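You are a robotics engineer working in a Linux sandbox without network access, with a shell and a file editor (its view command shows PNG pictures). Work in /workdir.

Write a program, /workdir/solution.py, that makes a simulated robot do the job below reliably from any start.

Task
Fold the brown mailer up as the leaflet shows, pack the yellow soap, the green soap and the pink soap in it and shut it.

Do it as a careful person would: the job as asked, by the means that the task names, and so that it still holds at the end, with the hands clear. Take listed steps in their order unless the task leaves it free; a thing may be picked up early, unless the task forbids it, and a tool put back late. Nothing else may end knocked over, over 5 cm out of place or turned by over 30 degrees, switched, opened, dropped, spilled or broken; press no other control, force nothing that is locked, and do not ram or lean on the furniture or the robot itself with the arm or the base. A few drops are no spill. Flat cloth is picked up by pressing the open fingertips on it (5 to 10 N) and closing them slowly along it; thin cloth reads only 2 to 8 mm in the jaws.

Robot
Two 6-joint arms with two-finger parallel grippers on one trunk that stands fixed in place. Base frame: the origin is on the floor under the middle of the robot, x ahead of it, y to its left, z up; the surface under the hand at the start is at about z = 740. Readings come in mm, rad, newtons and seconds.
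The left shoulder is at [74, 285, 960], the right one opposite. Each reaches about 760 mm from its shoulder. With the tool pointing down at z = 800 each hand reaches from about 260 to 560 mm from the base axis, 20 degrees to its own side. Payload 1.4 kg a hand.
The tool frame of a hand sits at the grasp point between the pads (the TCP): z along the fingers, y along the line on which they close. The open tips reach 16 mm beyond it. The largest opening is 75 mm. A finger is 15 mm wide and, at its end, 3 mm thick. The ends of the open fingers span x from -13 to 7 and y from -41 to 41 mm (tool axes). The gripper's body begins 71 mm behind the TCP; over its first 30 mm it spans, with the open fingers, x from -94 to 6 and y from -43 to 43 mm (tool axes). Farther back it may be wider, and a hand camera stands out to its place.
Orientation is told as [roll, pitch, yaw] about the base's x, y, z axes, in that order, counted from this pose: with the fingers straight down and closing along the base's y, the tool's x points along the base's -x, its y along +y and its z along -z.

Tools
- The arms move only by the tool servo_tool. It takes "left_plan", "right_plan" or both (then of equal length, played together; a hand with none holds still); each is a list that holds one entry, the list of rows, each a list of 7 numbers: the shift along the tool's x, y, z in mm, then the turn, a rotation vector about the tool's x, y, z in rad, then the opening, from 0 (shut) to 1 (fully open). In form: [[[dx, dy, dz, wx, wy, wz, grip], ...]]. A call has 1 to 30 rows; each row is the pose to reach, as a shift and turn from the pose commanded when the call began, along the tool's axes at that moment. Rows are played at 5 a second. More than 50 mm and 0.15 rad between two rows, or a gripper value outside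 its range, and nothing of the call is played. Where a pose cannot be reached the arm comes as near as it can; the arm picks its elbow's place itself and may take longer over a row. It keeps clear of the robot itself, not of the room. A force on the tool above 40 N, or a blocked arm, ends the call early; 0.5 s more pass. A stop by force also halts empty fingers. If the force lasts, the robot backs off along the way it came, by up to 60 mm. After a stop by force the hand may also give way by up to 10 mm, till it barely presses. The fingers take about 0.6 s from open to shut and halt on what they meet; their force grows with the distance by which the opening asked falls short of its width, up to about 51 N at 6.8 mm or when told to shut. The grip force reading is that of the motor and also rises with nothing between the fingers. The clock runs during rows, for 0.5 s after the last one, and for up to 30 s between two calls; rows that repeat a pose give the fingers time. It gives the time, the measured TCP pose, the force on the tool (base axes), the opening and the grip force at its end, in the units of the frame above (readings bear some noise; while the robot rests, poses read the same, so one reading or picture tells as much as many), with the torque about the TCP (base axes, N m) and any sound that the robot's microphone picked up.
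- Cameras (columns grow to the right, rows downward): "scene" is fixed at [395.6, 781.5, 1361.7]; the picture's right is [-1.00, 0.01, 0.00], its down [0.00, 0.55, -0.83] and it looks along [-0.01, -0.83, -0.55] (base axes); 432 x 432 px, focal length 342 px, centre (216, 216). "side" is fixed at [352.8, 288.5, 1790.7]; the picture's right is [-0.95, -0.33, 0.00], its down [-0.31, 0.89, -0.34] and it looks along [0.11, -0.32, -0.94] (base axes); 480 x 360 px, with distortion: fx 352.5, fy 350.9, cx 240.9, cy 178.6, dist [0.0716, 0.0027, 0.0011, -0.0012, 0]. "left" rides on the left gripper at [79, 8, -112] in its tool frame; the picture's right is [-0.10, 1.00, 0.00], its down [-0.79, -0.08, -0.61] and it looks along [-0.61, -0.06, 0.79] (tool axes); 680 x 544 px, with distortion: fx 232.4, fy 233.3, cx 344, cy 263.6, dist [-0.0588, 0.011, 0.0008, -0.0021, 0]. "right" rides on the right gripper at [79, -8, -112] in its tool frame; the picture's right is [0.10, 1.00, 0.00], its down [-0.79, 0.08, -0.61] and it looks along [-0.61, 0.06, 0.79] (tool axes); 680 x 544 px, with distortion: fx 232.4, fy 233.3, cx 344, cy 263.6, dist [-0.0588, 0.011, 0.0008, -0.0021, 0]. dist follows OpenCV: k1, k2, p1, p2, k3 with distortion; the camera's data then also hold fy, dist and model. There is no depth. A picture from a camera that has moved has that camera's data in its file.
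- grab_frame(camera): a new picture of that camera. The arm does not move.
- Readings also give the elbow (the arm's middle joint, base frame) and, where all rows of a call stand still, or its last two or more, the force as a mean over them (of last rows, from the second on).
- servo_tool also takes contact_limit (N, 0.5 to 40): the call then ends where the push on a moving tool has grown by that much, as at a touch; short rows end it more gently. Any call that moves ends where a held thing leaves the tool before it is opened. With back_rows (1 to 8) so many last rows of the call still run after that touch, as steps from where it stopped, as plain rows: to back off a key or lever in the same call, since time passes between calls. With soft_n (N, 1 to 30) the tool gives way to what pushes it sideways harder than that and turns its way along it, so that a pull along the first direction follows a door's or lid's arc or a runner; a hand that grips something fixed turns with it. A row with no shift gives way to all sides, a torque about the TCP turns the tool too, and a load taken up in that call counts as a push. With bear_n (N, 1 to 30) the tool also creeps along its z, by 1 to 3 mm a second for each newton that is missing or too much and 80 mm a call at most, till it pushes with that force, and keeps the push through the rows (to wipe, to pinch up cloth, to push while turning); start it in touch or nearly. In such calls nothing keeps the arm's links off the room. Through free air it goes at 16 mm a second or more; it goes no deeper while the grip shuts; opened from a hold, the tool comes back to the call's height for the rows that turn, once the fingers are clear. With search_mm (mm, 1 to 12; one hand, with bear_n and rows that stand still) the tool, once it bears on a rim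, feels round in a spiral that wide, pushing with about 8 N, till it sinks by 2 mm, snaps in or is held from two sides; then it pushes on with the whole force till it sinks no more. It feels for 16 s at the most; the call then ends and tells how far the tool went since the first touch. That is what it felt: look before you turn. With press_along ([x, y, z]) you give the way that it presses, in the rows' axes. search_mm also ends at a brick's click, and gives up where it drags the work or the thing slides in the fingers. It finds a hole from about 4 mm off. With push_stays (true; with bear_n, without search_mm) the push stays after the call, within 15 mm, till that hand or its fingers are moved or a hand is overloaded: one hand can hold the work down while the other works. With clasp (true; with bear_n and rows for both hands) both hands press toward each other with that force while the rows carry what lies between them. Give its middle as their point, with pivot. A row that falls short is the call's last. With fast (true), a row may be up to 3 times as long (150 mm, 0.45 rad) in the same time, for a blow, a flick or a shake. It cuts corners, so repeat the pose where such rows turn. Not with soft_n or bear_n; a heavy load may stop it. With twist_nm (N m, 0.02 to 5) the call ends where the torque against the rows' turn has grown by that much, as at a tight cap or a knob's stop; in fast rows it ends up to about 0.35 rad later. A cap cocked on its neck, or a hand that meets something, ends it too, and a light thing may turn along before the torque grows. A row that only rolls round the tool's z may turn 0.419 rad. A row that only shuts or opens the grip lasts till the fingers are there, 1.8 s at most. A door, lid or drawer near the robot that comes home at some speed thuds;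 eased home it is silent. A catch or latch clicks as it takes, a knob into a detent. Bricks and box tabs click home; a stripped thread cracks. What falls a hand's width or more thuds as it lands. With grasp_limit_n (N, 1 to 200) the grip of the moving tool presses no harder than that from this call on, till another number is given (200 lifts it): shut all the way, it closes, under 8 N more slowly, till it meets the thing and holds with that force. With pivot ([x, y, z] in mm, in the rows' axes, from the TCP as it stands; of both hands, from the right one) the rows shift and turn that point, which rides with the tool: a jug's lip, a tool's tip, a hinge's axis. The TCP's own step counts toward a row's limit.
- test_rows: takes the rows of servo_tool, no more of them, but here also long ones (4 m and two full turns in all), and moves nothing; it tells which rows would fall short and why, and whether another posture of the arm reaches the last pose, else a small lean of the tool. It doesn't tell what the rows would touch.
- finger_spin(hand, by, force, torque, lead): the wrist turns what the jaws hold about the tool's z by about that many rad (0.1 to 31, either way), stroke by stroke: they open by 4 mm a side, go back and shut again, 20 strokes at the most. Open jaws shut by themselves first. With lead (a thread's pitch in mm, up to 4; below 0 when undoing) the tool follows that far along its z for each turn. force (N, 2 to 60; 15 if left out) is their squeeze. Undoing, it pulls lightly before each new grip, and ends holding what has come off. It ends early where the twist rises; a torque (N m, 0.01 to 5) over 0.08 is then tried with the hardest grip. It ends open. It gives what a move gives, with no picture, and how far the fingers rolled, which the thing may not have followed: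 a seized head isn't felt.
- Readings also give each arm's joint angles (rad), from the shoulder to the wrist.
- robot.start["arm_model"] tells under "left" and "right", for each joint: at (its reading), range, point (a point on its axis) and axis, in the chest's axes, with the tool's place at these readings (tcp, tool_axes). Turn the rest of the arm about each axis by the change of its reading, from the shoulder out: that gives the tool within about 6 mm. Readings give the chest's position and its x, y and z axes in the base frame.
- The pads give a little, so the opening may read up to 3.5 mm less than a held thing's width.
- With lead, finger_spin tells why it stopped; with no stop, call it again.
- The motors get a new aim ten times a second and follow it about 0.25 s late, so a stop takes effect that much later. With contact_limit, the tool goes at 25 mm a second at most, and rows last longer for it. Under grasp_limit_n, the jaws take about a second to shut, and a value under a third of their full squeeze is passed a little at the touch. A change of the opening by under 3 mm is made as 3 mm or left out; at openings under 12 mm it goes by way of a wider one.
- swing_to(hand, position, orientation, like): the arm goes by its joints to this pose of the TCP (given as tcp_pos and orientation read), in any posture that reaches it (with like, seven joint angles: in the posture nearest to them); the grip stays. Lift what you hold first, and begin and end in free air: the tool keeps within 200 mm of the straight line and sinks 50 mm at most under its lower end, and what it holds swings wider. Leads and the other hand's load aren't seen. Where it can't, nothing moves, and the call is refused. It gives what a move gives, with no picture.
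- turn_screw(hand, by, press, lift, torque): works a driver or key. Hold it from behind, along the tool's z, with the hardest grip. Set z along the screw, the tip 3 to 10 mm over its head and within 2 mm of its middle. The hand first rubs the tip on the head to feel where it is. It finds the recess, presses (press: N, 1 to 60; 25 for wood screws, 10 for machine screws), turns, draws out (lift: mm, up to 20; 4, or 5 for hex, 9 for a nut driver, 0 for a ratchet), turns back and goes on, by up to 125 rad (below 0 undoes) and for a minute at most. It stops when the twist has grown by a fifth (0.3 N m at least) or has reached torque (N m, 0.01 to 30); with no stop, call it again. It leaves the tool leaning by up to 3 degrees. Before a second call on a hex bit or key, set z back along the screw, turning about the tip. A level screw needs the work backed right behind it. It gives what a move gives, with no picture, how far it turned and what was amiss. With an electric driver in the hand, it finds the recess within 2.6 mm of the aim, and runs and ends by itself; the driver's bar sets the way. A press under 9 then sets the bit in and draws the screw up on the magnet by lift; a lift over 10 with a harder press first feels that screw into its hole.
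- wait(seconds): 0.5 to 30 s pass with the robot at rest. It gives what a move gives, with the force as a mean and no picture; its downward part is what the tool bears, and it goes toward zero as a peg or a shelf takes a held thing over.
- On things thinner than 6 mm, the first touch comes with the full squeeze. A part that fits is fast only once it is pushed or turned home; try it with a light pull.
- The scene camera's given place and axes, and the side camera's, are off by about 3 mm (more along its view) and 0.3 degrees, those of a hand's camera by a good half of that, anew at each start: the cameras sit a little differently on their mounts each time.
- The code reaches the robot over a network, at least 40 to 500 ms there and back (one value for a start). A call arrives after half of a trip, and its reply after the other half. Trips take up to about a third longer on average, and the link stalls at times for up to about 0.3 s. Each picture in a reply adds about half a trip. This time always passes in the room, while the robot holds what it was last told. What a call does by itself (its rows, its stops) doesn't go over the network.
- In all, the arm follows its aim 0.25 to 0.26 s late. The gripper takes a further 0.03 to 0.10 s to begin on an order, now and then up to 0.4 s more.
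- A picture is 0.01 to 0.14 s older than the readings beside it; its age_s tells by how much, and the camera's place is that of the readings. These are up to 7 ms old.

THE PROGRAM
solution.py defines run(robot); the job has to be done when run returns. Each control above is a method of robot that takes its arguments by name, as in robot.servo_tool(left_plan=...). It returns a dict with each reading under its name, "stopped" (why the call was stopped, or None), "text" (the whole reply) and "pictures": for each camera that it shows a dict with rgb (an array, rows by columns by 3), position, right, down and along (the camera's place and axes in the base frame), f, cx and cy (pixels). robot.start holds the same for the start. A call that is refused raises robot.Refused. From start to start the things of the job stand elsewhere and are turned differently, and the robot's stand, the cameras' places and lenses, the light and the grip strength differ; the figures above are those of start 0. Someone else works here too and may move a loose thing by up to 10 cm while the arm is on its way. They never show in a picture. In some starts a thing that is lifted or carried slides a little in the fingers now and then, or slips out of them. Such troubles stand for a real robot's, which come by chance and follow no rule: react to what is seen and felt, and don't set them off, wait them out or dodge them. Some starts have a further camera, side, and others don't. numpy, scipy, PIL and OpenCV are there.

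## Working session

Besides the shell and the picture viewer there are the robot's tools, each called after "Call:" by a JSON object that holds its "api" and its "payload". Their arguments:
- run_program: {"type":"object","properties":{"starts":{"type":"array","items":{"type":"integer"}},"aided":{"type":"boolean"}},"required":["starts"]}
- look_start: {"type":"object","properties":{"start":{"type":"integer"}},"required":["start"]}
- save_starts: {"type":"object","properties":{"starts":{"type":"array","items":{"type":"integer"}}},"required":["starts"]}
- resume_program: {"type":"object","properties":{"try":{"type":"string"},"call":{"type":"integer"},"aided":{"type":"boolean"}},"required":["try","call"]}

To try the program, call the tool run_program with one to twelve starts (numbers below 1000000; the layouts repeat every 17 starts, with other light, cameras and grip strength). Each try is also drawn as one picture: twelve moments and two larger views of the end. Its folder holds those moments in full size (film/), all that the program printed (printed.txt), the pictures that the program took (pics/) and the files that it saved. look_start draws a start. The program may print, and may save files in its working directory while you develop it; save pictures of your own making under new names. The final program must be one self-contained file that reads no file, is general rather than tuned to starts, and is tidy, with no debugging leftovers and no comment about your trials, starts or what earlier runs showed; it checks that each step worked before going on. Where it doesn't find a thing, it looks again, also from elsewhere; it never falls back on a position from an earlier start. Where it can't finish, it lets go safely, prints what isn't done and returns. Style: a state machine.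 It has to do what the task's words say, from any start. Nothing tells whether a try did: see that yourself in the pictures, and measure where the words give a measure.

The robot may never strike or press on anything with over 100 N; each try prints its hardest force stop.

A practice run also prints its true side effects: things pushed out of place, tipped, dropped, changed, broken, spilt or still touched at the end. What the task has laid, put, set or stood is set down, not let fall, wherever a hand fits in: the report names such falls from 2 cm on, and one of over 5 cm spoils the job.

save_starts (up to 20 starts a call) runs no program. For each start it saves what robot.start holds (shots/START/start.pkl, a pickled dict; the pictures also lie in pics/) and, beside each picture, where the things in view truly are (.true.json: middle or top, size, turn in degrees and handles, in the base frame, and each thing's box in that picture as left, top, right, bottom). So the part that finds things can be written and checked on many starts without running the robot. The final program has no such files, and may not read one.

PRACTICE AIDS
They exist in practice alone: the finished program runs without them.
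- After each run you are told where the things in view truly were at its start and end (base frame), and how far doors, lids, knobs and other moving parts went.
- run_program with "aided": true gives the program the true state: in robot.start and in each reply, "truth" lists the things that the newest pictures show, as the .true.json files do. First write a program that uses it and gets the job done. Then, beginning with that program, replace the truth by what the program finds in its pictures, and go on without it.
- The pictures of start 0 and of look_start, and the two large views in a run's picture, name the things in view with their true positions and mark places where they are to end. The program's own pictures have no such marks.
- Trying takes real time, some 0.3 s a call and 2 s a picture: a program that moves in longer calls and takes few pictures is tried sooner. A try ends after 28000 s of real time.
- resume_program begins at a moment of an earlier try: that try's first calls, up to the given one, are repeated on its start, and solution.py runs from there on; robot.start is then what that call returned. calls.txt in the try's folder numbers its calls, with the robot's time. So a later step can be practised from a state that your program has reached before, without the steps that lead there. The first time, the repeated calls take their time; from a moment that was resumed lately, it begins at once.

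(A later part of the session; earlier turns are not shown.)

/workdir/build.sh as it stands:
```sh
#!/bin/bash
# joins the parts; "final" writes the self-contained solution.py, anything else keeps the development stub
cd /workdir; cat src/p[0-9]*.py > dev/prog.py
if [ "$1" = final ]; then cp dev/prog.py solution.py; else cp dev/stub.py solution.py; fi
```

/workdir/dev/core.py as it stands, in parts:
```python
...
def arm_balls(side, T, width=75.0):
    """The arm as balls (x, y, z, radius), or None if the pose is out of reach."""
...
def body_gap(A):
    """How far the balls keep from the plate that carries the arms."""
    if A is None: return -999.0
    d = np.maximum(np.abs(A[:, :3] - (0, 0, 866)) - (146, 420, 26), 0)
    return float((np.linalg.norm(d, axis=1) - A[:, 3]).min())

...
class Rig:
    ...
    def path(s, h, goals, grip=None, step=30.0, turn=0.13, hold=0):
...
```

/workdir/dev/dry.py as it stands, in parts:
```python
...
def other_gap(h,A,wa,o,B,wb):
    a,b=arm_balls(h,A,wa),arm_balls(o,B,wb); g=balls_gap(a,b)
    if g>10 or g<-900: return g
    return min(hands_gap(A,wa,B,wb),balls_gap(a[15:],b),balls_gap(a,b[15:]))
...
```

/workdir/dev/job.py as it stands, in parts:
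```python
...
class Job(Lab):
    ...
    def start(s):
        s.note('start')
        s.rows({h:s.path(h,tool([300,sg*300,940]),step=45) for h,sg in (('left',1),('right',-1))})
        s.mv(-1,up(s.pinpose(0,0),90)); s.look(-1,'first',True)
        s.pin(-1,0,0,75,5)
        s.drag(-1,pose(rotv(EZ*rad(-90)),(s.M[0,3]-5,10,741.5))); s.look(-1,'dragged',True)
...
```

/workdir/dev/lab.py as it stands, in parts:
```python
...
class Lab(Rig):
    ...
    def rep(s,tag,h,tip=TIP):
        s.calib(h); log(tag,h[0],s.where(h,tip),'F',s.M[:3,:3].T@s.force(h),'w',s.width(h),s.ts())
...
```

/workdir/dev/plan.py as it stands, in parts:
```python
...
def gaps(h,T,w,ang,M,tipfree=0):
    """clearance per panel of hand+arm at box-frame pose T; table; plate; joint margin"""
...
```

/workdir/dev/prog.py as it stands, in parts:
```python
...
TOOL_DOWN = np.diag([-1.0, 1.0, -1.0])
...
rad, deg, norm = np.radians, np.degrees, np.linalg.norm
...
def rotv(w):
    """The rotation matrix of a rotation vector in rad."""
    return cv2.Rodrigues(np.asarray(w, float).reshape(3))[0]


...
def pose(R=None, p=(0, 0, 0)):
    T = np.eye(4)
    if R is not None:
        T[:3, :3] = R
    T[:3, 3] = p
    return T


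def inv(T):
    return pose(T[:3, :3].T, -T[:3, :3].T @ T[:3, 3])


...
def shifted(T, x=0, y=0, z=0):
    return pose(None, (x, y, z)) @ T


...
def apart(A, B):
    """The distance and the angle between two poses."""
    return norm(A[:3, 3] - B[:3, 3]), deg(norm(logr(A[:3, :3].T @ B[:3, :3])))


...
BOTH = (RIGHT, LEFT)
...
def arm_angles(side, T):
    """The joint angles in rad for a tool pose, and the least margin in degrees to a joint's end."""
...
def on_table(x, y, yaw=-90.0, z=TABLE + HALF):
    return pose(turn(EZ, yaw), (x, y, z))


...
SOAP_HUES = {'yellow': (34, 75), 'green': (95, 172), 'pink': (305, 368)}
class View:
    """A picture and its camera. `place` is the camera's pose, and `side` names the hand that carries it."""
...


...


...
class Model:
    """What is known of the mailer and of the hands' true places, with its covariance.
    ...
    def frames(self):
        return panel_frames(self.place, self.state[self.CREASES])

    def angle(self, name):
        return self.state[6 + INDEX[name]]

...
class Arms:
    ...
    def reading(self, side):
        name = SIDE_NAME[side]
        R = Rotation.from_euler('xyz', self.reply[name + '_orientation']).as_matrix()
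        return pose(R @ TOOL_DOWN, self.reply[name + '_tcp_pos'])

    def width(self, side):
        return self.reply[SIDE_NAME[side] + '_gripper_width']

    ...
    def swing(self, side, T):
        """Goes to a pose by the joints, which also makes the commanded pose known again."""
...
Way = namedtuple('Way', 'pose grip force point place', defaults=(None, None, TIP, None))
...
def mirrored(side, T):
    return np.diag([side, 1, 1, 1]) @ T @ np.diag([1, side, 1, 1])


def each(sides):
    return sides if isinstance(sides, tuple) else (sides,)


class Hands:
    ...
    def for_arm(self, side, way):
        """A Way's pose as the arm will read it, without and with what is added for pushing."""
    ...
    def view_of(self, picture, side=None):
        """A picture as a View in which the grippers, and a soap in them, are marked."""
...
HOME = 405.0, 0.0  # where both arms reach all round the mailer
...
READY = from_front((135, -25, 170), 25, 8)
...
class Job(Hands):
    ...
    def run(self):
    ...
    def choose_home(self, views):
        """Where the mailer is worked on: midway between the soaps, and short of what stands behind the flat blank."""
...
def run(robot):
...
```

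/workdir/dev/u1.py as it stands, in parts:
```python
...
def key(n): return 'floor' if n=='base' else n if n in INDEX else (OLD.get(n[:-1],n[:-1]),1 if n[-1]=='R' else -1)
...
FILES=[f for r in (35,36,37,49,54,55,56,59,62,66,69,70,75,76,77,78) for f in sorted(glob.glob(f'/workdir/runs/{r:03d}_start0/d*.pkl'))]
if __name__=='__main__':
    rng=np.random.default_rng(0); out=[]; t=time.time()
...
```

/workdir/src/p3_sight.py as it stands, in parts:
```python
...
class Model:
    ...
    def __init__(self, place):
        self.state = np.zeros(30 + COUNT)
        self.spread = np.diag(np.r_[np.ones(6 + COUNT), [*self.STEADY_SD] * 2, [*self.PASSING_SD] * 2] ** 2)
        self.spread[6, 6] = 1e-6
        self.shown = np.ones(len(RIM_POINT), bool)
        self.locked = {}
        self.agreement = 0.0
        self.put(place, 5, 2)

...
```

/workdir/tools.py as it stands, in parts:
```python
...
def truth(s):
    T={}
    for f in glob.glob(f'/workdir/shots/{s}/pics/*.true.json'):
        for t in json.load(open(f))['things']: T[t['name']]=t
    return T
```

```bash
        self.move(BOTH, lambda side: [finger(side, 0, 1.5), finger(side, 0, 0, 4)], step=8)
        self.move(BOTH, lambda side: [finger(side, share, 0, 4) for share in np.linspace(0, 1, 9)]
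                  + [finger(side, 1, z) for z in (0, 2, 4, 7, 30, 100)], step=14)
        self.model.put(goal, 12, 5)

    def carry_home(self, sides):
        """Slides the mailer to its place with hands that grip it."""
        if apart(self.model.place, self.home)[0] > 8 or apart(self.model.place, self.home)[1] > 3:
            self.move(sides, lambda side: [Way(shifted(self.held(side), z=z), place=place)
                                           for z, place in ((2, None), (2, self.home), (0, self.home))], step=18)
            self.model.put(self.home, 6, 3)

    # ---- front and back walls, and their ears

    def pin(self, side, T, force):
        """Holds the blank down with the shut fingertips. Returns the Way that does so."""
        self.move(side, shifted(T, z=75), shifted(T, z=14), grip=0)
        self.look(side)
        way = Way(shifted(T, z=-1), force=-force * EZ)
        self.move(side, T, way, step=6)
        return way

    def push_flap(self, side, pin, ways, step):
        """One hand goes through these Ways, while the one that pins the blank pushes back."""
        holding = self.held(-side)
        back = [Way(holding, force=pin.force + way.force * (1, -1, 0)) for way in ways]
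        self.move(BOTH, lambda hand: ways if hand == side else back, step=step)

    def fold_flap(self, side, pin, name, finger, crease, length, under, force):
        """Gets a fingertip under a raised flap and folds it far over, so that it springs back to upright."""
        def lifting(a):
            z = max(length * sin(a) - under * cos(20), 2)
            return finger(crease + length * cos(a) - under * sin(20), z, 20, -0.5 * force * sin(a), 0.5)

        def pressing(a, f):
            reach, lean = 0.77 * length, np.interp(a, (90, 150), (20, 10))
            return finger(crease + reach * cos(a) + HALF * sin(a), reach * sin(a) - HALF * cos(a), lean, -f * sin(a), f * cos(a))

        first = np.clip(self.model.angle(name), 12, 60)
        self.push_flap(side, pin, [finger(crease + length + 6, 2, 20), *map(lifting, np.arange(first, 70, 8))], 10)
        self.model.expect(name, 66, 12)
        self.look(side, free=False)
        if self.model.angle(name) < 35:
            self.move(side, finger(crease + length + 8, 75, 15))
            return
        over = [pressing(a, force * np.interp(a, (78, 156), (0.5, 1))) for a in np.linspace(78, 156, 7)]
        self.push_flap(side, pin, over, 12)
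        self.arms.wait(5)
        self.push_flap(side, pin, [pressing(135, force / 3), pressing(112, 0), pressing(90, 0), finger(crease + 14, 90, 10)], 20)
        self.model.expect(name, 85, 22)

    def fold_back_ear(self, side):
        """Pries an ear up by its cut edge, and folds it."""
        ear, edge, length = ('back_ear', side), EAR_X + 48.2, 48.2
        pin = self.pin(-side, from_front((55, 76, HALF), 10), 16)
        self.move(side, at_back_ear(edge + 8, 75, 10), at_back_ear(edge + 8, 16, 10))
        self.look(side)
        for _ in range(3):
            if self.model.angle(ear) > 9:
                self.fold_flap(side, pin, ear, at_back_ear, EAR_X, length, 9, 3.5)
                break
            ways = [at_back_ear(edge + 6, 3, 10), at_back_ear(edge + 6, -1, 10, 0, -2), at_back_ear(edge, -1, 10, -4, -2)]
            ways += [at_back_ear(EAR_X + np.sqrt(length ** 2 - z ** 2), z - 2, 10, -4) for z in range(4, 37, 4)]
            self.push_flap(side, pin, ways + [at_back_ear(edge + 8, 36, 10), at_back_ear(edge + 8, 16, 15)], 7)
            self.model.expect(ear, 12, 9)
            self.look(side)
        self.rise(BOTH)

    def rise(self, sides, z=90):
        """Lifts the hands straight up till the fingertips are at least this high."""
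        def ways(side):
            T = self.real(side)
            return [shifted(T, z=8), shifted(T, z=max(8, z - apply(T, TIP)[2]))]

        self.move(sides, ways)

    def raise_back_wall(self):
        """Takes the back wall by its ears, and creases it."""
        def low(angle):
            return on_back_ear(angle, angle - 5, 14, 22)

        def high(angle):
            return on_back_ear(angle, angle - 50, 28, 16)

        self.move(BOTH, backed(low(0), 90), backed(low(0), 50), grip=36)
        self.look(BOTH)
        self.move(BOTH, low(0), step=15)
        self.jaws(BOTH, 0)
        self.move(BOTH, *(shifted(low(angle), z=-1) for angle in range(5, 51, 5)), step=12)
        self.model.expect('back', 48, 9)
        self.look(BOTH, slid=6, tipped=1, free=False)
        for side in BOTH:
            self.jaws(side, 24)
            self.move(side, on_back_ear(50, 25, 24, 18), high(50))
            self.jaws(side, 0)
        self.carry_home(BOTH)
        self.move(BOTH, *(shifted(high(angle), z=-1) for angle in range(55, 98, 6)), step=12)
        self.arms.wait(4)
        self.move(BOTH, high(85), high(72), high(58))
        self.model.expect('back', 46, 10)
        self.let_go(BOTH)

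    def pry_front_wall(self):
        """Pinches the front wall's edge, with one fingertip bearing on its face, and turns it up."""
        inner = 115.5 + 3.5 - 74

        def pinch(grip, lean, z, force=0):
            pad = vec(1.5, -grip / 2, 17.5)
            return Way(from_side((35, -inner, z), 0, lean, pad), force=-force * EZ, point=pad)

        self.move(RIGHT, pinch(74, 4, 110), pinch(74, 4, 14), grip=74)
        self.look(RIGHT)
        self.move(RIGHT, pinch(74, 4, 2), pinch(74, 4, 0, 23), step=7)
        self.move(RIGHT, pinch(70.5, 4, 0, 23), grip=0, grasp_limit_n=6)
        self.move(RIGHT, *(pinch(70.5, lean, 0, 23) for lean in np.linspace(4, -34, 6)))
        self.move(RIGHT, pinch(70.5, -34, 0, 12), grip=WIDEST, grasp_limit_n=200)
        self.move(RIGHT, pinch(70.5, -34, 20), pinch(74, 0, 70), pinch(74, 0, 120))
        self.model.expect('front', 15, 10)

    def raise_front_wall(self):
        lean = vec(-sin(24), sin(3), -cos(24))
        self.move(RIGHT, at_front_wall(125, 120, 10))
        pin = self.pin(LEFT, tool(vec(32, 20, HALF), lean, vec(cos(59), -sin(59), 0), TIP), 22)
        self.move(RIGHT, at_front_wall(124, 70, 15), at_front_wall(124, 16, 20))
        self.look(RIGHT)
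        self.fold_flap(RIGHT, pin, 'front', at_front_wall, WALL_Y, 64, 20, 6)
        self.rise(BOTH, 110)

    def fold_front_ear(self, side):
        """One hand holds the front wall upright, and the other pushes an ear round."""
        ear, wall = ('front_ear', side), self.model.angle('front')
        self.move(-side, on_front_wall(90, 80), on_front_wall(wall, 42), grip=40)
        self.look(-side)
        self.move(-side, on_front_wall(wall), step=15)
        self.jaws(-side, 0)
        self.move(-side, on_front_wall(91))
        self.carry_home(-side)
        self.move(-side, Way(self.held(-side), force=-10 * EZ))
        self.model.expect('front', 91, 3)
        first = min(self.model.angle(ear), 60) - 28
        self.move(side, at_front_ear(first, z=110), at_front_ear(first, z=74), grip=0)
        self.look(side, slid=5)
        self.move(side, at_front_ear(first), *(at_front_ear(a, np.interp(a, (-20, 150), (0, 4)))
                                               for a in np.linspace(first, 158, 14)), step=14)
        self.arms.wait(5)
        self.move(side, at_front_ear(125, 1), at_front_ear(95), at_front_ear(75), at_front_ear(75, z=100), step=20)
        self.model.expect(ear, 85, 25)
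        self.let_go(-side, distance=60)

    # ---- side walls

    def hold_back_wall(self, side):
        """Takes the back wall by an ear, and stands it nearly upright."""
        def grip(angle):
            return on_back_ear(angle, angle - 42, 17, 36)

        now = self.model.angle('back')
        self.move(side, backed(on_back_ear(now, 15, 17, 36), 60), backed(on_back_ear(now, 6, 17, 36), 36), grip=34)
        self.look(side)
        now = self.model.angle('back')
        self.move(side, grip(now), step=15)
        self.jaws(side, 0)
        self.carry_home(side)
        self.move(side, *(shifted(grip(angle), z=-1) for angle in np.linspace(now, 84, 7)), step=14)
        self.model.expect('back', 82, 6)
        self.look(side, slid=5, free=False)

    def hold_side_wall(self, side):
        self.move(side, roller((78, 110), grip=34, y=-35), roller((78, 76), grip=34, y=-22))
        self.look(side)
        self.move(side, roller((78, 30), grip=34), step=20)
        self.jaws(side, 0)
        self.carry_home(side)

    def roll_side_wall(self, side):
        """One hand tips the mailer; the other gets under the side strip, and rolls it over the ears."""
        first = not self.model.locked
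        (self.hold_back_wall if first else self.hold_side_wall)(-side)
        self.move(side, roller((250, 100), 40, 10), roller((250, 45), 40, 10))
        self.look(side, slid=5)
        holding = self.held(-side)
        self.move(-side, about(FLOOR_EDGE, EY, 14) @ holding, step=12)
        self.move(side, roller((245, 22), 40, 10), roller((205, 18), 40, 10), step=20)
        self.move(-side, Way(holding, force=-8 * EZ), step=12)
        self.move(side, *(roller(under_strip(a, a / 5, a / 5, 40), *rest)
                          for a, *rest in ((20, 40, 15, 0), (32, 35, 22, 0), (45, 30, 28, 30), (60, 25, 28, 60))), step=14)
        self.expect_strip(side, 66, 7, 6, 7)
        self.look(side, slid=5, tipped=1)
        self.move(side, roller(under_strip(73, 14, 16, 42), 25, grip=66), roller(under_strip(82, 18, 30, 42), 25, grip=66),
                  roller(under_strip(88, 22, 45, 40), 27, grip=64), roller(under_strip(90, 25, 62, 40), 27, grip=60),
                  step=14, contact_limit=16)
        self.expect_strip(side, 90, 60, 14, 8)
        self.look(side, slid=4, tipped=1)
        if first:
            upright = about(BACK_CREASE, EX, np.clip(91 - self.model.angle('back'), 0, 14)) @ self.held(-side)
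            self.move(-side, Way(upright, force=-8 * EZ), step=8)
            self.model.expect('back', 90, 3)
        self.move(side, roller((56, 53), 16, grip=52), roller((58, 40), 8, grip=46), roller((62, 26), 3, grip=40),
                  roller((70, 19), grip=32), roller((80, 17), grip=22), roller((87, 18), grip=14), step=14, contact_limit=20)
        self.expect_strip(side, 90, 72, 100, 8)
        for _ in range(4):
            self.move(side, roller((90, 19), grip=10), grip=0, hold=3, grasp_limit_n=200)
            self.move(side, self.held(side), shifted(self.held(side), z=-13), grip=0, step=4, hold=1, grasp_limit_n=8)
            if 'heard: click' in self.arms.heard:
                self.model.lock(side)
                break
            self.jaws(side, 16, grasp_limit_n=200)
        self.jaws(BOTH, 34, grasp_limit_n=200)
        self.move(BOTH, lambda hand: [backed(self.real(hand), 75)], step=25)
        if ('outer', side) not in self.model.locked:
            raise Trouble('the tabs did not click')

    def expect_strip(self, side, outer, top, inner, sd):
        for name, angle in (('outer', outer), ('top', top), ('inner', inner)):
            self.model.expect((name, side), angle, sd)

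    # ---- soaps

    def hand_for(self, soap):
        return RIGHT if soap[1, 3] < self.home[1, 3] else LEFT

    def ease_at(self, soap, lean):
        side = self.hand_for(soap)
        return min(ease(side, soap @ on_soap(lean, z)) for z in (0, 45))

    def crowds(self, soap):
        """Whether a soap lies where the blank or a hand will be."""
        x, y = soap[:2, 3]
        return np.hypot(x - np.clip(x, self.first_home[0, 3], self.home[0, 3]), y - self.home[1, 3]) < 290

    def in_the_way(self, soap):
        return self.crowds(soap) or self.ease_at(soap, self.SOAP_LEAN) < 6

    def locate(self, name):
        """Looks for a soap with the fixed cameras, then with the hands from several places."""
        self.soaps.pop(name, None)
        self.note_soaps(self.fixed_views())
        for x, y in ((400, 300), (330, 360), (480, 340)):
            for side in BOTH:
                if name not in self.soaps:
                    self.move(side, Way(from_front((y, 0, 190), 0, 5), place=on_table(x, 0)), grip=WIDEST)
                    self.note_soaps([self.snap(side)])
        if name not in self.soaps:
            raise Trouble(f'the {name} soap is not seen')

    def take(self, name, lean):
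        """Grips a soap that lies on the mat. Returns the hand."""
        for _ in range(3):
            if name not in self.soaps:
                self.locate(name)
            side = self.hand_for(self.soaps[name])
            for z, y in ((120, 15), (45, 0), (45, 0)):
                aim = self.soaps[name]
                self.move(side, Way(on_soap(lean, z, y), place=aim), grip=WIDEST, grasp_limit_n=200)
                self.arms.settle(side)
                del self.soaps[name]
                self.note_soaps([self.snap(side)])
                if name not in self.soaps or (z < 100 and apart(aim, self.soaps[name])[0] < 12):
                    break
            if name in self.soaps:
                self.move(side, Way(on_soap(lean), place=self.soaps[name]), step=15, contact_limit=15, may_stop=True)
                self.move(side, self.held(side), grip=0, hold=2, grasp_limit_n=10)
                if self.holds_soap(side):
                    self.load[side] = [apply(inv(on_soap(lean)), SOAP_CORNERS * 1.15)]
                    return side
                self.jaws(side, WIDEST, grasp_limit_n=200)
                del self.soaps[name]
            self.rise(side, 140)
        raise Trouble(f'the {name} soap could not be gripped')

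    def holds_soap(self, side):
        return 36 < self.arms.width(side) < 47

    def move_soap(self, name):
        """Moves a soap to free mat, where it is out of the way and easy to take."""
        views = self.fixed_views() + [self.snap(side) for side in BOTH]
        self.note_soaps(views[::-1])
        soap = self.soaps[name]
        side = self.hand_for(soap)
        spots = [on_table(x, -side * y, 0) @ pose(turn(EZ, -90), (0, 0, -HALF)) for x in range(340, 561, 15) for y in range(270, 430, 12)]
        spots = [spot for spot in spots if not self.crowds(shifted(spot, y=side * 12)) and self.ease_at(spot, self.SOAP_LEAN) > 12]

        def merit(spot):
            points = patch(*spot[:2, 3], 55, 50)
            points = points[norm(points[:, :2] - soap[:2, 3], axis=1) > 45]
            return on_mat(views, points) - apart(spot, soap)[0] / 2000

        spot = max(spots, key=merit)
        lean = max((0, 8), key=lambda lean: self.ease_at(soap, lean))
        side = self.take(name, lean)
        start = self.soaps.pop(name)
        spot[2, 3] = start[2, 3]
        self.move(side, Way(on_soap(lean, 14), place=start), Way(on_soap(lean, 14), place=spot), step=25)
        self.move(side, Way(on_soap(lean, -6), place=spot), step=10, contact_limit=8, may_stop=True)
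        self.load.clear()
        self.jaws(side, WIDEST, grasp_limit_n=200)
        self.rise(side, 130)
        self.note_soaps([self.snap(side)])

    def pack(self, name):
        """Sets a soap down in a free third of the mailer."""
        side = self.take(name, self.SOAP_LEAN)
        slot = next(slot for slot in (side, 0, -side) if slot not in self.packed.values())
        lean = -10 * slot * side

        def above(z, y=0):
            return shifted(about(vec(0, 0, 0), EY, lean) @ on_soap(self.SOAP_LEAN), 53 * slot * side, 4 + y, HALF + 0.35 * abs(lean) + z)

        start = self.soaps.pop(name)
        self.move(side, Way(on_soap(self.SOAP_LEAN, 20), place=start), shifted(above(30, -25), x=150), shifted(above(90, -25), x=120),
                  above(90, -20), above(72, -6), step=30)
        self.look(side)
        self.move(side, above(30), above(-3), step=15, contact_limit=8, may_stop=True)
        if not self.holds_soap(side) or apply(self.real(side), TIP)[2] > 22:
            raise Trouble(f'the {name} soap did not go in')
        self.load.clear()
        self.jaws(side, 50)
        self.move(side, above(30), above(70, -8), above(110, -25))
        self.packed[name] = slot
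        self.model.cover_floor()

    # ---- the lid

    def crease_wings(self):
        """Takes the lid by both wings, and creases one after the other."""
        def wings(right, left):
            self.move(BOTH, lambda side: [shifted(on_wing(angle), z=-1) for angle in (right if side == RIGHT else left)])

        now = {side: self.model.angle(('wing', side)) for side in BOTH}
        self.move(BOTH, lambda side: [shifted(backed(on_wing(now[side]), 85), y=-25), backed(on_wing(now[side]), 52)], grip=40)
        self.look(BOTH)
        self.move(BOTH, lambda side: [on_wing(now[side])], step=18)
        self.jaws(BOTH, 0)
        self.carry_home(BOTH)
        wings(np.linspace(now[RIGHT], 120, 11), np.linspace(now[LEFT], 35, 11))
        self.arms.wait(2)
        wings(np.linspace(120, 35, 9), np.linspace(35, 120, 9))
        self.arms.wait(2)
        wings(np.linspace(35, 62, 6), np.linspace(120, 62, 6))
        for side in BOTH:
            self.model.expect(('wing', side), 60, 12)
        self.let_go(BOTH, distance=70)

    def crease_tuck(self):
        """The left hand holds the lid by a wing, and the right one turns the tuck."""
        wing, lid, tuck = (self.model.angle(name) for name in (('wing', LEFT), 'lid', 'tuck'))
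        self.move(BOTH, lambda side: [backed(on_tuck(lid, tuck) if side == RIGHT else on_wing(wing, lid), d) for d in (85, 60)], grip=40)
        self.look(BOTH)
        wing, lid, tuck = (self.model.angle(name) for name in (('wing', LEFT), 'lid', 'tuck'))

        def bend(angles, **options):
            self.move(BOTH, lambda side: [on_tuck(*pair) if side == RIGHT else shifted(on_wing(wing, pair[0]), z=-1)
                                          for pair in angles], **options)

        bend([(lid, tuck)], step=20)
        self.jaws(BOTH, 0)
        bend(np.linspace((lid, tuck), (-30, 112), 11), step=25)
        self.arms.wait(3)
        bend([(-20, 95), (-10, 75), (0, 62)], step=25)
        self.model.expect('lid', 0, 7)
        self.model.expect('tuck', 58, 12)
        self.let_go(BOTH, distance=70)

    def put_wings_in(self):
        """Both hands squeeze the wings in and lower the lid between the side walls; then one creases the lid."""
        lid, tuck = self.model.angle('lid'), self.model.angle('tuck')
        self.move(BOTH, round_wing(lid, tuck, 160, 26, 75, 20), round_wing(lid, tuck, 124, 26, 64, 12))
        self.look(BOTH)
        lid, tuck = self.model.angle('lid'), self.model.angle('tuck')
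        self.move(BOTH, round_wing(lid, tuck, 105, 30, 64, 10), round_wing(lid, tuck, 88, 33, 64, 6), step=10)
        for side in BOTH:
            self.model.expect(('wing', side), 92, 7)
        self.look(BOTH)
        self.move(BOTH, *(round_wing(angle, tuck + bend, 87, 32, 62, clear) for angle, bend, clear
                          in ((lid + 2, 4, -2), (12, 10, -3), (25, 14, -3.5), (42, 16, -3.5))), step=12)
        self.model.expect('lid', 42, 9)
        self.model.expect('tuck', tuck + 12, 9)
        self.move(RIGHT, shifted(self.held(RIGHT), 10, -8, 14), shifted(self.held(RIGHT), 10, -25, 30))
        self.move(RIGHT, poke(on_lid(42, 84, 15) + 35 * EZ, 18, 10))
        self.look(RIGHT, slid=6)
        self.move(RIGHT, poke(on_lid(40, 84, 15), 18, 10), poke(on_lid(48, 84, 15), 18, 10), step=10)
        self.move(LEFT, shifted(self.held(LEFT), 20, z=10), shifted(self.held(LEFT), 110, -20, 40))
        self.move(RIGHT, *(poke(on_lid(angle, 84, 15), 18, 10) for angle in np.linspace(52, 78, 5)), step=10, contact_limit=20)
        self.arms.wait(3)
        self.move(RIGHT, *(poke(on_lid(angle, 84, 15), 18, 10) for angle in (65, 55, 45)),
                  poke(on_lid(42, 84, 15) + 35 * EZ, 18, 10), step=15)
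        self.model.expect('lid', 46, 10)
        self.model.expect('tuck', tuck, 9)

    def put_tuck_in(self):
        """The left hand backs the mailer, and the right one draws the tuck in behind the front wall."""
        def backing(y, z):
            return poke((0, WALL_Y + y, WALL_HEIGHT + z), 48, -12)

        def at_tuck(lid, tuck, away, clear=0):
            return fork(*apply(tuck_frame(lid, tuck), (0, HALF + clear, 42))[1:], away)

        self.move(RIGHT, poke((30, -85, 160), 15, 25))
        self.move(LEFT, shifted(backing(22, 45).pose, x=60), backing(22, 15), grip=0)
        self.look(LEFT)
        self.move(LEFT, backing(16, -14), backing(4, -14), step=15)
        self.move(RIGHT, at_tuck(self.model.angle('lid'), self.model.angle('tuck'), 25, 22), grip=50)
        self.look(RIGHT)
        lid, tuck = self.model.angle('lid'), self.model.angle('tuck')
        self.move(RIGHT, at_tuck(lid, tuck + 5, 25), at_tuck(49, 82, 25), at_tuck(50, 98, 22), step=8, contact_limit=22)
        self.model.expect('lid', 54, 7)
        self.model.expect('tuck', 100, 8)
        self.look(RIGHT, slid=6)
        self.move(RIGHT, at_tuck(50, 110, 20), fork(-37.5, 84, 15), fork(-39.5, 78, 13), step=8, contact_limit=22)
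        self.model.expect('lid', 58, 6)
        self.model.expect('tuck', 117, 7)
        self.look(RIGHT, slid=5)
        self.move(RIGHT, fork(-41.5, 72, 12), fork(-48.5, 71, 10), step=8, contact_limit=22)
        self.move(LEFT, *(shifted(self.held(LEFT), *shift) for shift in ((0, 15, 5), (60, 20, 60), (160, -20, 80))))
        self.move(RIGHT, fork(-52.5, 73, 8, 55), fork(-60.5, 75, 4, 58), step=8)
        self.move(RIGHT, shifted(self.held(RIGHT), y=-12, z=70), step=20)
        self.model.expect('lid', 58, 10)
        self.model.expect('tuck', 95, 20)

    def press_home(self):
        lid = self.model.angle('lid')
        self.move(RIGHT, poke(on_lid(lid, 82) + 50 * EZ, 12, 8), poke(on_lid(lid, 82) + 20 * EZ, 12, 8))
        self.look(RIGHT)
        self.move(RIGHT, *(poke(on_lid(angle, 82), 12, 8) for angle in np.linspace(lid, 90, 4)),
                  poke(on_lid(90, 82, clear=-8), 12, 8), step=8, hold=2, contact_limit=20, may_stop=True)
        self.rise(RIGHT, 150)
        self.model.expect('lid', 86, 9)
        self.model.expect('tuck', 92, 6)


def run(robot):
    Job(robot).run()
EOF
python3 - <<'EOF'
s=open('/workdir/src/p3_sight.py').read()
s=s.replace('''def fit_soap(''','''def patch(x, y, half_x, half_y):
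    """Points on the table round (x, y)."""
    return np.array([(x + dx, y + dy, TABLE) for dx in np.arange(-half_x, half_x + 1, 10) for dy in np.arange(-half_y, half_y + 1, 10)])


def on_mat(views, points):
    """The share of these points that some picture shows as bare mat."""
    seen = [(sample(view.mat.astype(np.uint8), view.project(points)[None])[0] > 0) & (view.depth(points) > 0) for view in views]
    return np.any(seen, axis=0).mean()


def fit_soap(''')
open('/workdir/src/p3_sight.py','w').write(s)
EOF
cat > dev/harness.py <<'EOF'
"""Development wrapper: logs, dumps and resumes."""
import sys,os,pickle,json,time,traceback; sys.path[:0]=['/workdir/dev']
import numpy as np, prog
from prog import *
from PIL import Image
np.set_printoptions(precision=1,suppress=True,linewidth=200)
TN={'front wall':'front','back wall':'back','lid':'lid','tuck flap':'tuck'}
for s_,k_ in (('left',-1),('right',1)):
    for a_,b_ in (('front ear','front_ear'),('back ear','back_ear'),('lid wing','wing'),('outer wall','outer'),('wall top','top'),('inner wall','inner')): TN[s_+' '+a_]=(b_,k_)
def short(k): return k if isinstance(k,str) else {'front_ear':'fe','back_ear':'be','wing':'w','outer':'o','top':'t','inner':'i'}[k[0]]+'LR'[k[1]>0]
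def log(*a):
    with open('log.txt','a') as f: print(*a,file=f)
def overlay(v,m):
    m.aim(v); im=np.clip(v.colour,0,255).astype(np.uint8); e=find_edges(v,m.frames,m.shown,3)
    for p,g in zip(e.pixel,(e.weight*(abs(e.offset)<=1.5)).max(1,initial=0)): im[int(round(p[1])),int(round(p[0]))]=(0,255,0) if g>.3 else (255,0,0)
    return im
class Spy:
    def __init__(s,robot): s.r=robot; s.start=robot.start; s.Refused=robot.Refused; s.n=0; s.truth={}; s.true={}
    def __getattr__(s,name):
        def f(**k):
            s.n+=1; r=getattr(s.r,name)(**k)
            if 'truth' in r:
                s.truth={t['name'].replace('brown mailer ',''):t for t in r['truth']}
                s.true={TN[n]:t['now'] for n,t in s.truth.items() if n in TN}
            for line in r['text'].split('\n'):
                if not line.startswith(('stops so','left_','right_','time_s','chest','taken','left joints allow','right joints allow')) or 'short' in line: log('     >',s.n,line[:110])
            return r
        return f
class Dev(Job):
    nv=0; opts={}
    def ts(s,all=False):
        R=s.robot; m=R.truth.get('brown mailer'); out=''
        if m: out=f"box({m['centre'][0]:.0f},{m['centre'][1]:.0f},{m['yaw']:.0f})"+(f" tilt{m['tilt']}" if m['tilt'] else '')
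        for n in INDEX:
            e=s.model.angle(n); t=R.true.get(n)
            if n=='floor': continue
            if t is None:
                if not R.true and abs(e)>3 and n not in s.model.locked: out+=f' {short(n)}~{e:.0f}'
            elif abs(e-t)>(7 if n in s.model.locked else 4): out+=f' {short(n)}={t:.0f}~{e:.0f}'
            elif n not in s.model.locked and abs(t)>3 and (all or abs(t-s.told.get(n,0))>3): out+=f' {short(n)}={t:.0f}'
            if t is not None: s.told[n]=t
        return out
    def snap(s,side):
        pic=s.picture(SIDE_NAME[side]); v=s.view_of(pic,side); v.pic=pic; s.shots.append(v); return v
    def look(s,sides,**k):
        s.shots=[]; before=s.model.copy(); res={h:(np.linalg.norm(s.arms.reading(h)[:3,3]-s.arms.goal[h][:3,3])) for h in each(sides)}
        try: return super().look(sides,**k)
        finally:
            m=s.model; txt=''
            for v in s.shots:
                Image.fromarray(overlay(v,m)).save(f'v{s.nv:03d}.jpg',quality=92); h=v.side
                pickle.dump(dict(pic=v.pic,side=h,reading=v.reading,mount=v.mount,hidden=np.packbits(v.hidden),before=before,after=m,k=k,true=s.robot.true,box=s.robot.truth.get('brown mailer')),open(f'd{s.nv:03d}.pkl','wb'))
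                jump=np.linalg.norm(apply(inv(m.place)@v.reading@m.error(h),TIP)-apply(inv(before.place)@v.reading@before.error(h),TIP))
                txt+=f" v{s.nv} {'LR'[h>0]}{apply(s.real(h),TIP).round().astype(int)} lag{res[h]:.0f} jump{jump:.0f}"; s.nv+=1
            log(f'  {sys._getframe(1).f_code.co_name[:14]}',txt,f'ag{m.agreement:.2f}',s.ts(sys._getframe(1).f_code.co_name=='survey'))
    def move(s,sides,*w,**k):
        try: return super().move(sides,*w,**k)
        finally:
            if s.state in s.opts.get('trace',()):
                h=each(sides)[0]; v=s.snap(h); Image.fromarray(np.clip(v.colour,0,255).astype(np.uint8)).save(f'v{s.nv:03d}.jpg',quality=92); s.nv+=1; F=lambda h:(s.model.place[:3,:3].T@s.arms.reply[SIDE_NAME[h]+'_wrist_force']*(h,1,1)).round().astype(int)
                log(f'     L{sys._getframe(1).f_lineno} v{s.nv-1}',*[f"{'LR'[h>0]}{apply(s.real(h),TIP).round().astype(int)} F{F(h)} w{s.arms.width(h):.0f}" for h in each(sides)],s.truestr())
    def truestr(s):
        R=s.robot; m=R.truth.get('brown mailer'); out=f"box({m['centre'][0]:.0f},{m['centre'][1]:.0f},{m['yaw']:.0f})"+(f" tilt{m['tilt']}" if m['tilt'] else '') if m else ''
        for n,t in R.true.items():
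            if abs(t-s.told.get(n,0))>2: out+=f' {short(n)}={t:.0f}'; s.told[n]=t
        return out
    def carry_out(s,state,subject):
        d={k:v for k,v in s.__dict__.items() if k not in ('robot','shots')}; R=s.robot; s.arms.robot=None; s.tries[(state,*subject)]-=1
        pickle.dump(d,open(f's{R.n:03d}.pkl','wb')); s.arms.robot=R; s.tries[(state,*subject)]+=1; s.state=state.name
        log(f"== {state.name} {subject} call {R.n} t={s.arms.reply['time_s']:.0f}")
        if state.name in s.opts.get('stop',()) or sum(s.tries.values())>s.n0+s.opts.get('steps',999): raise SystemExit
        super().carry_out(state,subject)
    def recover(s):
        log('  !! TROUBLE',repr(sys.exc_info()[1]),[f.lineno for f in traceback.extract_tb(sys.exc_info()[2])][1:3])
        if s.opts.get('halt'): Image.fromarray(s.picture('scene')['rgb']).save(f'v{s.nv:03d}.jpg'); s.shots=[]; log('  ',s.truestr()); raise SystemExit
        super().recover()
def run(robot):
    opts=json.load(open('/workdir/dev/opts.json')); R=Spy(robot); job=Dev.__new__(Dev); job.told={}; job.shots=[]; job.state=''
    if 'resume' in opts:
        job.__dict__.update(pickle.load(open(opts['resume'],'rb'))); job.robot=job.arms.robot=R; R.n=int(opts['resume'][-7:-4]); job.nv=0; job.told={}
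        R.start=dict(pictures=dict.fromkeys(job.cams))
    else: job.__init__(R); job.cams=list(robot.start['pictures'])
    job.opts=opts; job.n0=sum(job.tries.values())
    try: job.run(); log('END',job.decide())
    except SystemExit: log('stopped')
    except Exception: log(traceback.format_exc())
EOF
cat > dev/stub.py <<'EOF'
import sys; sys.path.insert(0,'/workdir/dev')
import harness
def run(robot): harness.run(robot)
EOF
./build.sh; python3 -c "
import sys; sys.path.insert(0,'dev'); import harness"; head -5 runs/078_start0/calls.txt; tail -2 runs/078_start0/calls.txt | cut -c1-150
```

```text
1 1.6 s servo_tool
2 3.3 s servo_tool
3 3.4 s grab_frame
4 3.9 s grab_frame
5 5.5 s servo_tool
396 519.0 s grab_frame
397 519.4 s grab_frame
```

```bash
cd /workdir; cat > dev/dry2.py <<'EOF'
import sys; sys.path[:0]=['/workdir/dev','/workdir']
import plan,dry as olddry,model as old,tools,collections
from prog import *
import prog
from u1 import key,short
H={1:'right',-1:'left'}
class Fake:
    class Refused(Exception): pass
    def __init__(s,st):
        s.T={h:pose(Rotation.from_euler('xyz',st[H[h]+'_orientation']).as_matrix()@TOOL_DOWN,st[H[h]+'_tcp_pos']) for h in BOTH}; s.w={h:75 for h in BOTH}; s.t=0; s.rep=collections.OrderedDict(); s.lim=200; s.start=dict(s.reply(),pictures=st['pictures']); s.n=0; s.frames=[]
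    def reply(s):
        r=dict(text='heard: click',stopped=None,time_s=s.t)
        for h in BOTH: r.update({H[h]+'_tcp_pos':s.T[h][:3,3],H[h]+'_orientation':Rotation.from_matrix(s.T[h][:3,:3]@TOOL_DOWN).as_euler('xyz'),H[h]+'_gripper_width':max(s.w[h],42) if s.lim==10 else s.w[h]})
        return r
    def wait(s,seconds): s.t+=seconds; return s.reply()
    def swing_to(s,hand,position,orientation,like): s.T[1 if hand=='right' else -1]=pose(Rotation.from_euler('xyz',orientation).as_matrix()@TOOL_DOWN,position); return s.reply()
    def servo_tool(s,left_plan=None,right_plan=None,grasp_limit_n=None,**k):
        s.lim=grasp_limit_n or s.lim
        P={h:p[0] for h,p in ((-1,left_plan),(1,right_plan)) if p}; T0=dict(s.T); n=len(next(iter(P.values()))); s.n+=1
        f=sys._getframe()
        while not (f.f_code.co_filename.endswith('prog.py') and f.f_code.co_qualname.startswith('Job') and f.f_code.co_name not in ('push_flap','rise','wings','bend','pin')): f=f.f_back
        worst=s.rep.setdefault((f.f_lineno,f.f_code.co_name),{}); m=s.job.model; M=m.place; ang=rad([m.angle(key(n)) for n in old.NAMES])
        for i in range(n):
            for h,p in P.items():
                T=T0[h]@pose(rotv(p[i][3:6]),p[i][:3]); d,a=apart(T,s.T[h]); assert d<50 and a<8.59,(d,a); s.T[h]=T; s.w[h]=p[i][6]*75
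            if i%3 and i<n-1: continue
            for h in P:
                vals=dict(marg=arm_angles(h,s.T[h])[1],plate=plan.body_gap(plan.arm_balls(H[h],s.T[h],s.w[h])))
                if s.full:
                    r=plan.gaps(H[h],inv(M)@s.T[h],s.w[h],ang,M,tipfree=1)
                    vals|=dict(low=r['low'],other=olddry.other_gap(H[h],s.T[h],s.w[h],H[-h],s.T[-h],s.w[-h]),**dict(zip(old.NAMES,r['per'])))
                for k_,v in vals.items(): worst[k_]=min(worst.get(k_,999),v)
        s.t+=n*.2+.7; s.frames.append((f.f_lineno,ang,[(inv(M)@s.T[h],s.w[h]) for h in BOTH]))
        return s.reply()
class Dry(Job):
    looks=0
    def look(s,sides,**k): s.looks+=len(each(sides)); return []
    def fixed_views(s): return s.views
    def snap(s,side): return s.views[-1]
    def note_soaps(s,views):
        for n in s.true:
            if n not in s.packed: s.soaps[n]=s.true[n]
    def rise(s,sides,z=90):
        if sys._getframe(1).f_code.co_name=='move_soap': l=sys._getframe(1).f_locals; s.true[l['name']]=l['spot']; s.notes.append((l['name'][0],l['soap'][:2,3].round(),l['spot'][:2,3].round(),round(l['merit'](l['spot']),2),l['lean']))
        super().rise(sides,z)
    def find(s):
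        T=tools.truth(s.k); m=T['brown mailer']; s.views=[s.view_of(p,{'left':-1,'right':1}.get(c)) for c,p in s.robot.start['pictures'].items()]
        for v,p in zip(s.views,s.robot.start['pictures'].values()): v.place=View(p).place
        for side in BOTH: s.arms.swing(side, s.for_arm(side, Way(shifted(READY, 30, z=30), place=on_table(*HOME)))[0])
        s.model=Model(on_table(*m['centre'][:2],m['yaw'])); s.true={n:on_table(*T[n+' soap']['centre'][:2],T[n+' soap']['yaw'],740) for n in SOAP_HUES}
        s.note_soaps([]); s.choose_home(s.views); s.found=True
        edge=min(x for x in range(100,500,5) if on_mat(s.views,patch(x,0,0,330))>.15); s.notes=[s.first_home[:2,3].round(),'edge',edge]
def go(k,full):
    f=Fake(tools.start(k)); f.full=full; j=f.job=Dry(f); j.k=k; j.run(); print(k,*j.notes,f't={f.t:.0f} calls={f.n} looks={j.looks}'); return f
if __name__=='__main__':
    full=sys.argv[1]=='full'; ks=[int(a) for a in sys.argv[2:]] or range(17); reps=[go(k,full).rep for k in ks]; src=open('/workdir/dev/prog.py').read().split('\n')
    for key_ in sorted({k for r in reps for k in r}):
        out=[]
        for k in dict.fromkeys(x for r in reps for x in r.get(key_,{})):
            v={s:round(r[key_][k]) for s,r in zip(ks,reps) if key_ in r and r[key_][k]<(6 if k in('marg','plate','low','other') else 2)}
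            if v: out.append(f'{k}:{v if k in("marg","plate") and len(v)<6 else min(v.values())}')
        if out: print(*key_,' '.join(out))
EOF
python3 dev/dry2.py quick 2>&1 | grep -v "^The mailer"
```

```text
0 [375. -25.] edge 240 t=573 calls=216 looks=114
1 [375.  25.] edge 225 ('g', array([ 367., -260.]), array([ 370., -282.]), np.float64(0.99), 8) t=590 calls=225 looks=116
2 [350.  14.] edge 185 ('g', array([ 288., -320.]), array([ 340., -390.]), np.float64(0.96), 0) t=591 calls=225 looks=116
3 [319. -25.] edge 145 t=573 calls=216 looks=114
4 [302. -25.] edge 125 ('y', array([287., 269.]), array([340., 282.]), np.float64(0.97), 0) ('g', array([ 298., -376.]), array([ 340., -402.]), np.float64(0.98), 0) t=604 calls=234 looks=118
5 [348. -25.] edge 150 ('y', array([278., 307.]), array([340., 306.]), np.float64(0.97), 0) ('g', array([ 280., -385.]), array([ 340., -390.]), np.float64(0.97), 0) t=606 calls=234 looks=118
6 [375.  25.] edge 185 ('y', array([280., 376.]), array([340., 378.]), np.float64(0.97), 0) t=588 calls=225 looks=116
7 [375.  25.] edge 295 ('g', array([ 432., -247.]), array([ 430., -282.]), np.float64(0.98), 8) t=591 calls=225 looks=116
8 [375. -25.] edge 195 ('y', array([281., 279.]), array([340., 282.]), np.float64(0.97), 0) t=588 calls=225 looks=116
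9 [375.  25.] edge 245 ('p', array([ 486., -237.]), array([ 490., -270.]), np.float64(0.98), 8) t=589 calls=225 looks=116
10 [375.  24.] edge 230 t=573 calls=216 looks=114
11 [375.  25.] edge 290 ('g', array([ 389., -246.]), array([ 385., -282.]), np.float64(0.98), 8) t=589 calls=225 looks=116
12 [375.  25.] edge 230 ('g', array([ 355., -225.]), array([ 355., -282.]), np.float64(0.97), 8) t=588 calls=225 looks=116
13 [356.  10.] edge 155 ('g', array([ 291., -331.]), array([ 340., -330.]), np.float64(0.98), 0) t=589 calls=225 looks=116
14 [375.  25.] edge 190 ('y', array([285., 348.]), array([340., 366.]), np.float64(0.97), 0) t=590 calls=225 looks=116
15 [375.  25.] edge 295 ('g', array([ 445., -236.]), array([ 475., -270.]), np.float64(0.98), 8) t=589 calls=225 looks=116
16 [375. -25.] edge 225 ('y', array([337., 229.]), array([340., 282.]), np.float64(0.97), 0) t=589 calls=225 looks=116
1198 survey marg:-54 plate:-999
1270 centre marg:-51 plate:-999
1282 carry_home marg:-35 plate:-999
1313 fold_flap marg:-44 plate:-999
1320 fold_flap marg:-40 plate:-999
1322 fold_flap marg:-38 plate:-999
1328 fold_back_ear marg:-38 plate:-999
1329 fold_back_ear marg:-38 plate:-999
1337 fold_back_ear marg:-34 plate:-999
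1340 fold_back_ear marg:-33 plate:-999
1358 raise_back_wall marg:-39 plate:-999
1360 raise_back_wall marg:-31 plate:-999
1361 raise_back_wall marg:-31 plate:-999
1362 raise_back_wall marg:-45 plate:-999
1366 raise_back_wall marg:-45 plate:-999
1367 raise_back_wall marg:-44 plate:-999
1368 raise_back_wall marg:-34 plate:-999
1370 raise_back_wall marg:-43 plate:-999
1372 raise_back_wall marg:-41 plate:-999
1374 raise_back_wall marg:-30 plate:-999
1384 pry_front_wall marg:-34 plate:-999
1386 pry_front_wall marg:-35 plate:-999
1387 pry_front_wall marg:-35 plate:-999
1388 pry_front_wall marg:-35 plate:-999
1389 pry_front_wall marg:-27 plate:-999
1390 pry_front_wall marg:-31 plate:-999
1395 raise_front_wall marg:-39 plate:-999
1396 raise_front_wall marg:-33 plate:-999
1397 raise_front_wall marg:-44 plate:-999
1400 raise_front_wall marg:-36 plate:-999
1405 fold_front_ear marg:-36 plate:-999
1407 fold_front_ear marg:-37 plate:-999
1408 fold_front_ear marg:-37 plate:-999
1409 fold_front_ear marg:-35 plate:-999
1414 fold_front_ear marg:-34 plate:-999
1416 fold_front_ear marg:-36 plate:-999
1419 fold_front_ear marg:-31 plate:-999
1431 hold_back_wall marg:-31 plate:-999
1434 hold_back_wall marg:-28 plate:-999
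1435 hold_back_wall marg:-28 plate:-999
1437 hold_back_wall marg:-40 plate:-999
1452 roll_side_wall marg:-36 plate:-999
1455 roll_side_wall marg:-42 plate:-999
1456 roll_side_wall marg:-38 plate:-999
1457 roll_side_wall marg:-42 plate:-999
1458 roll_side_wall marg:-42 plate:-999
1462 roll_side_wall marg:-42 plate:-999
1469 roll_side_wall marg:-44 plate:-999
1471 roll_side_wall marg:-41 plate:-999
1475 roll_side_wall marg:-39 plate:-999
1476 roll_side_wall marg:-39 plate:-999
1481 roll_side_wall marg:-44 plate:-999
1482 roll_side_wall marg:-46 plate:-999
1527 take marg:-47 plate:-999
1583 pack plate:{3: 6}
1630 crease_tuck marg:-1
```

```bash
cd /workdir; python3 dev/dry2.py quick 0 1 | tail; python3 - <<'EOF'
import sys; sys.path[:0]=['/workdir/dev']
from prog import *
for s in BOTH:
    T=on_table(405,0)@mirrored(s,READY); print(T.round(2),arm_angles(s,T))
EOF
```

```text
1458 roll_side_wall marg:{0: -42, 1: -42} plate:{0: -999, 1: -999}
1462 roll_side_wall marg:{0: -42, 1: -41} plate:{0: -999, 1: -999}
1469 roll_side_wall marg:{0: -42, 1: -44} plate:{0: -999, 1: -999}
1471 roll_side_wall marg:{0: -41, 1: -39} plate:{0: -999, 1: -999}
1475 roll_side_wall marg:{0: -39, 1: -36} plate:{0: -999, 1: -999}
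1476 roll_side_wall marg:{0: -39, 1: -37} plate:{0: -999, 1: -999}
1481 roll_side_wall marg:{0: -42, 1: -44} plate:{0: -999, 1: -999}
1482 roll_side_wall marg:{0: -43, 1: -46} plate:{0: -999, 1: -999}
1527 take marg:{1: -30} plate:{1: -999}
1630 crease_tuck marg:{0: -1, 1: 3}
[[-9.9000e-01 -0.0000e+00  1.4000e-01  3.7898e+02]
 [ 6.0000e-02  9.1000e-01  4.2000e-01 -1.4262e+02]
 [-1.3000e-01  4.2000e-01 -9.0000e-01  9.2784e+02]
 [ 0.0000e+00  0.0000e+00  0.0000e+00  1.0000e+00]] (array([0.2459251 , 0.2541668 , 1.80237318, 0.82700857, 1.18959978,
       0.32698219]), np.float64(40.56492065510889))
[[-9.9000e-01 -0.0000e+00  1.4000e-01  3.7898e+02]
 [-6.0000e-02  9.1000e-01 -4.2000e-01  1.4262e+02]
 [-1.3000e-01 -4.2000e-01 -9.0000e-01  9.2784e+02]
 [ 0.0000e+00  0.0000e+00  0.0000e+00  1.0000e+00]] (array([0.2459251 , 0.2541668 , 1.80237318, 0.82700857, 1.18959978,
       0.32698219]), np.float64(40.56492065510889))
```

```bash
cd /workdir; sed -i 's/^        self.put(place, 5, 2)$/        self.put(place, 5, 2)\n        self.loosen(0, 0.5)/' src/p3_sight.py; ./build.sh; python3 dev/dry2.py quick 2>&1 | grep -v "^The mailer" | grep -v edge; python3 dev/dry2.py full 0 4 7 | grep -v "^The mailer" | grep -v edge
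```

```text
1199 survey marg:{1: 1, 2: -17, 7: -17} plate:{2: -999, 5: 2, 7: -999}
1271 centre marg:{2: -16, 7: -16} plate:{2: -999, 7: -999}
1389 pry_front_wall marg:-9 plate:-999
1390 pry_front_wall marg:-12 plate:-999
1391 pry_front_wall marg:-20 plate:-999
1528 take marg:{2: -16} plate:{2: -999}
1584 pack plate:{3: 6}
1631 crease_tuck marg:-1
1199 survey marg:{7: -17} plate:{7: -999} other:-999
1271 centre marg:{7: -16} plate:{7: -999} other:-999
1283 carry_home lid:-11 tuck:-17 bearL:-5 wingL:-11 bearR:-5 wingR:-11
1314 fold_flap bearL:-3 bearR:0
1321 fold_flap bearL:-4
1323 fold_flap lid:2 bearL:-3 bearR:0
1329 fold_back_ear bearR:2
1338 fold_back_ear bearR:0
1362 raise_back_wall bearL:-6 bearR:-6
1363 raise_back_wall bearL:-5 bearR:-5
1369 raise_back_wall bearL:-5 bearR:-5
1371 raise_back_wall bearL:-6 bearR:-6
1373 raise_back_wall bearL:-5 bearR:-5
1385 pry_front_wall other:1
1387 pry_front_wall other:2
1389 pry_front_wall marg:{7: -9} plate:{7: -999} other:-999
1390 pry_front_wall marg:{0: 4, 4: 4, 7: -12} plate:{7: -999} other:-999
1391 pry_front_wall marg:{0: -2, 4: -2, 7: -20} plate:{7: -999} other:-999
1397 raise_front_wall bearL:-3
1401 raise_front_wall bearL:0
1409 fold_front_ear front:-2
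1410 fold_front_ear front:-2
1412 fold_front_ear front:-5 fearL:-2 fearR:-2
1422 fold_front_ear fearR:-2
1436 hold_back_wall bearL:1
1438 hold_back_wall bearL:-1
1446 hold_side_wall fearR:-2 outerR:-6 topR:-6 innerR:-4
1456 roll_side_wall bearL:1 fearR:-3 outerR:-2 topR:-6 innerR:-5
1458 roll_side_wall bearL:0 fearR:-6 outerR:-4 topR:-8 innerR:-8
1463 roll_side_wall topL:-2 innerL:-8 topR:-2 innerR:-8
1470 roll_side_wall fearL:-3 bearL:1
1472 roll_side_wall fearL:0 outerL:0 topL:0 innerL:-11 fearR:0 outerR:0 topR:0 innerR:-11
1476 roll_side_wall fearL:0 outerL:0 topL:-1 innerL:-3 fearR:0 outerR:0 topR:-1 innerR:-3
1477 roll_side_wall fearL:-6 bearL:0 outerL:-6 topL:-5 innerL:-7 fearR:-6 bearR:0 outerR:-6 topR:-5 innerR:-7
1528 take other:-999
1535 take other:-999
1536 take other:-999
1567 move_soap other:-999
1568 move_soap other:-999
1570 move_soap other:-999
1571 move_soap other:-999
1591 pack lid:2 topL:1 innerL:1 topR:1 innerR:1
1607 crease_wings wingL:-2 wingR:-2
1609 crease_wings wingL:-2 wingR:-2
1630 crease_tuck tuck:-3 wingL:-2
1631 crease_tuck marg:{0: -1, 4: -1, 7: 3} lid:-5 tuck:-6 wingL:-3 wingR:-7
1633 crease_tuck lid:-1 tuck:-1 wingL:-1 wingR:-2
1636 crease_tuck tuck:0
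1644 put_wings_in wingL:-1 wingR:-1
1648 put_wings_in tuck:-6
1657 put_wings_in tuck:-9
1659 put_wings_in tuck:-6
1679 put_tuck_in tuck:-5
1687 put_tuck_in lid:1
1689 put_tuck_in lid:1
1698 press_home other:1 lid:-10 tuck:-7
1700 press_home other:4 lid:-8 tuck:-6
```

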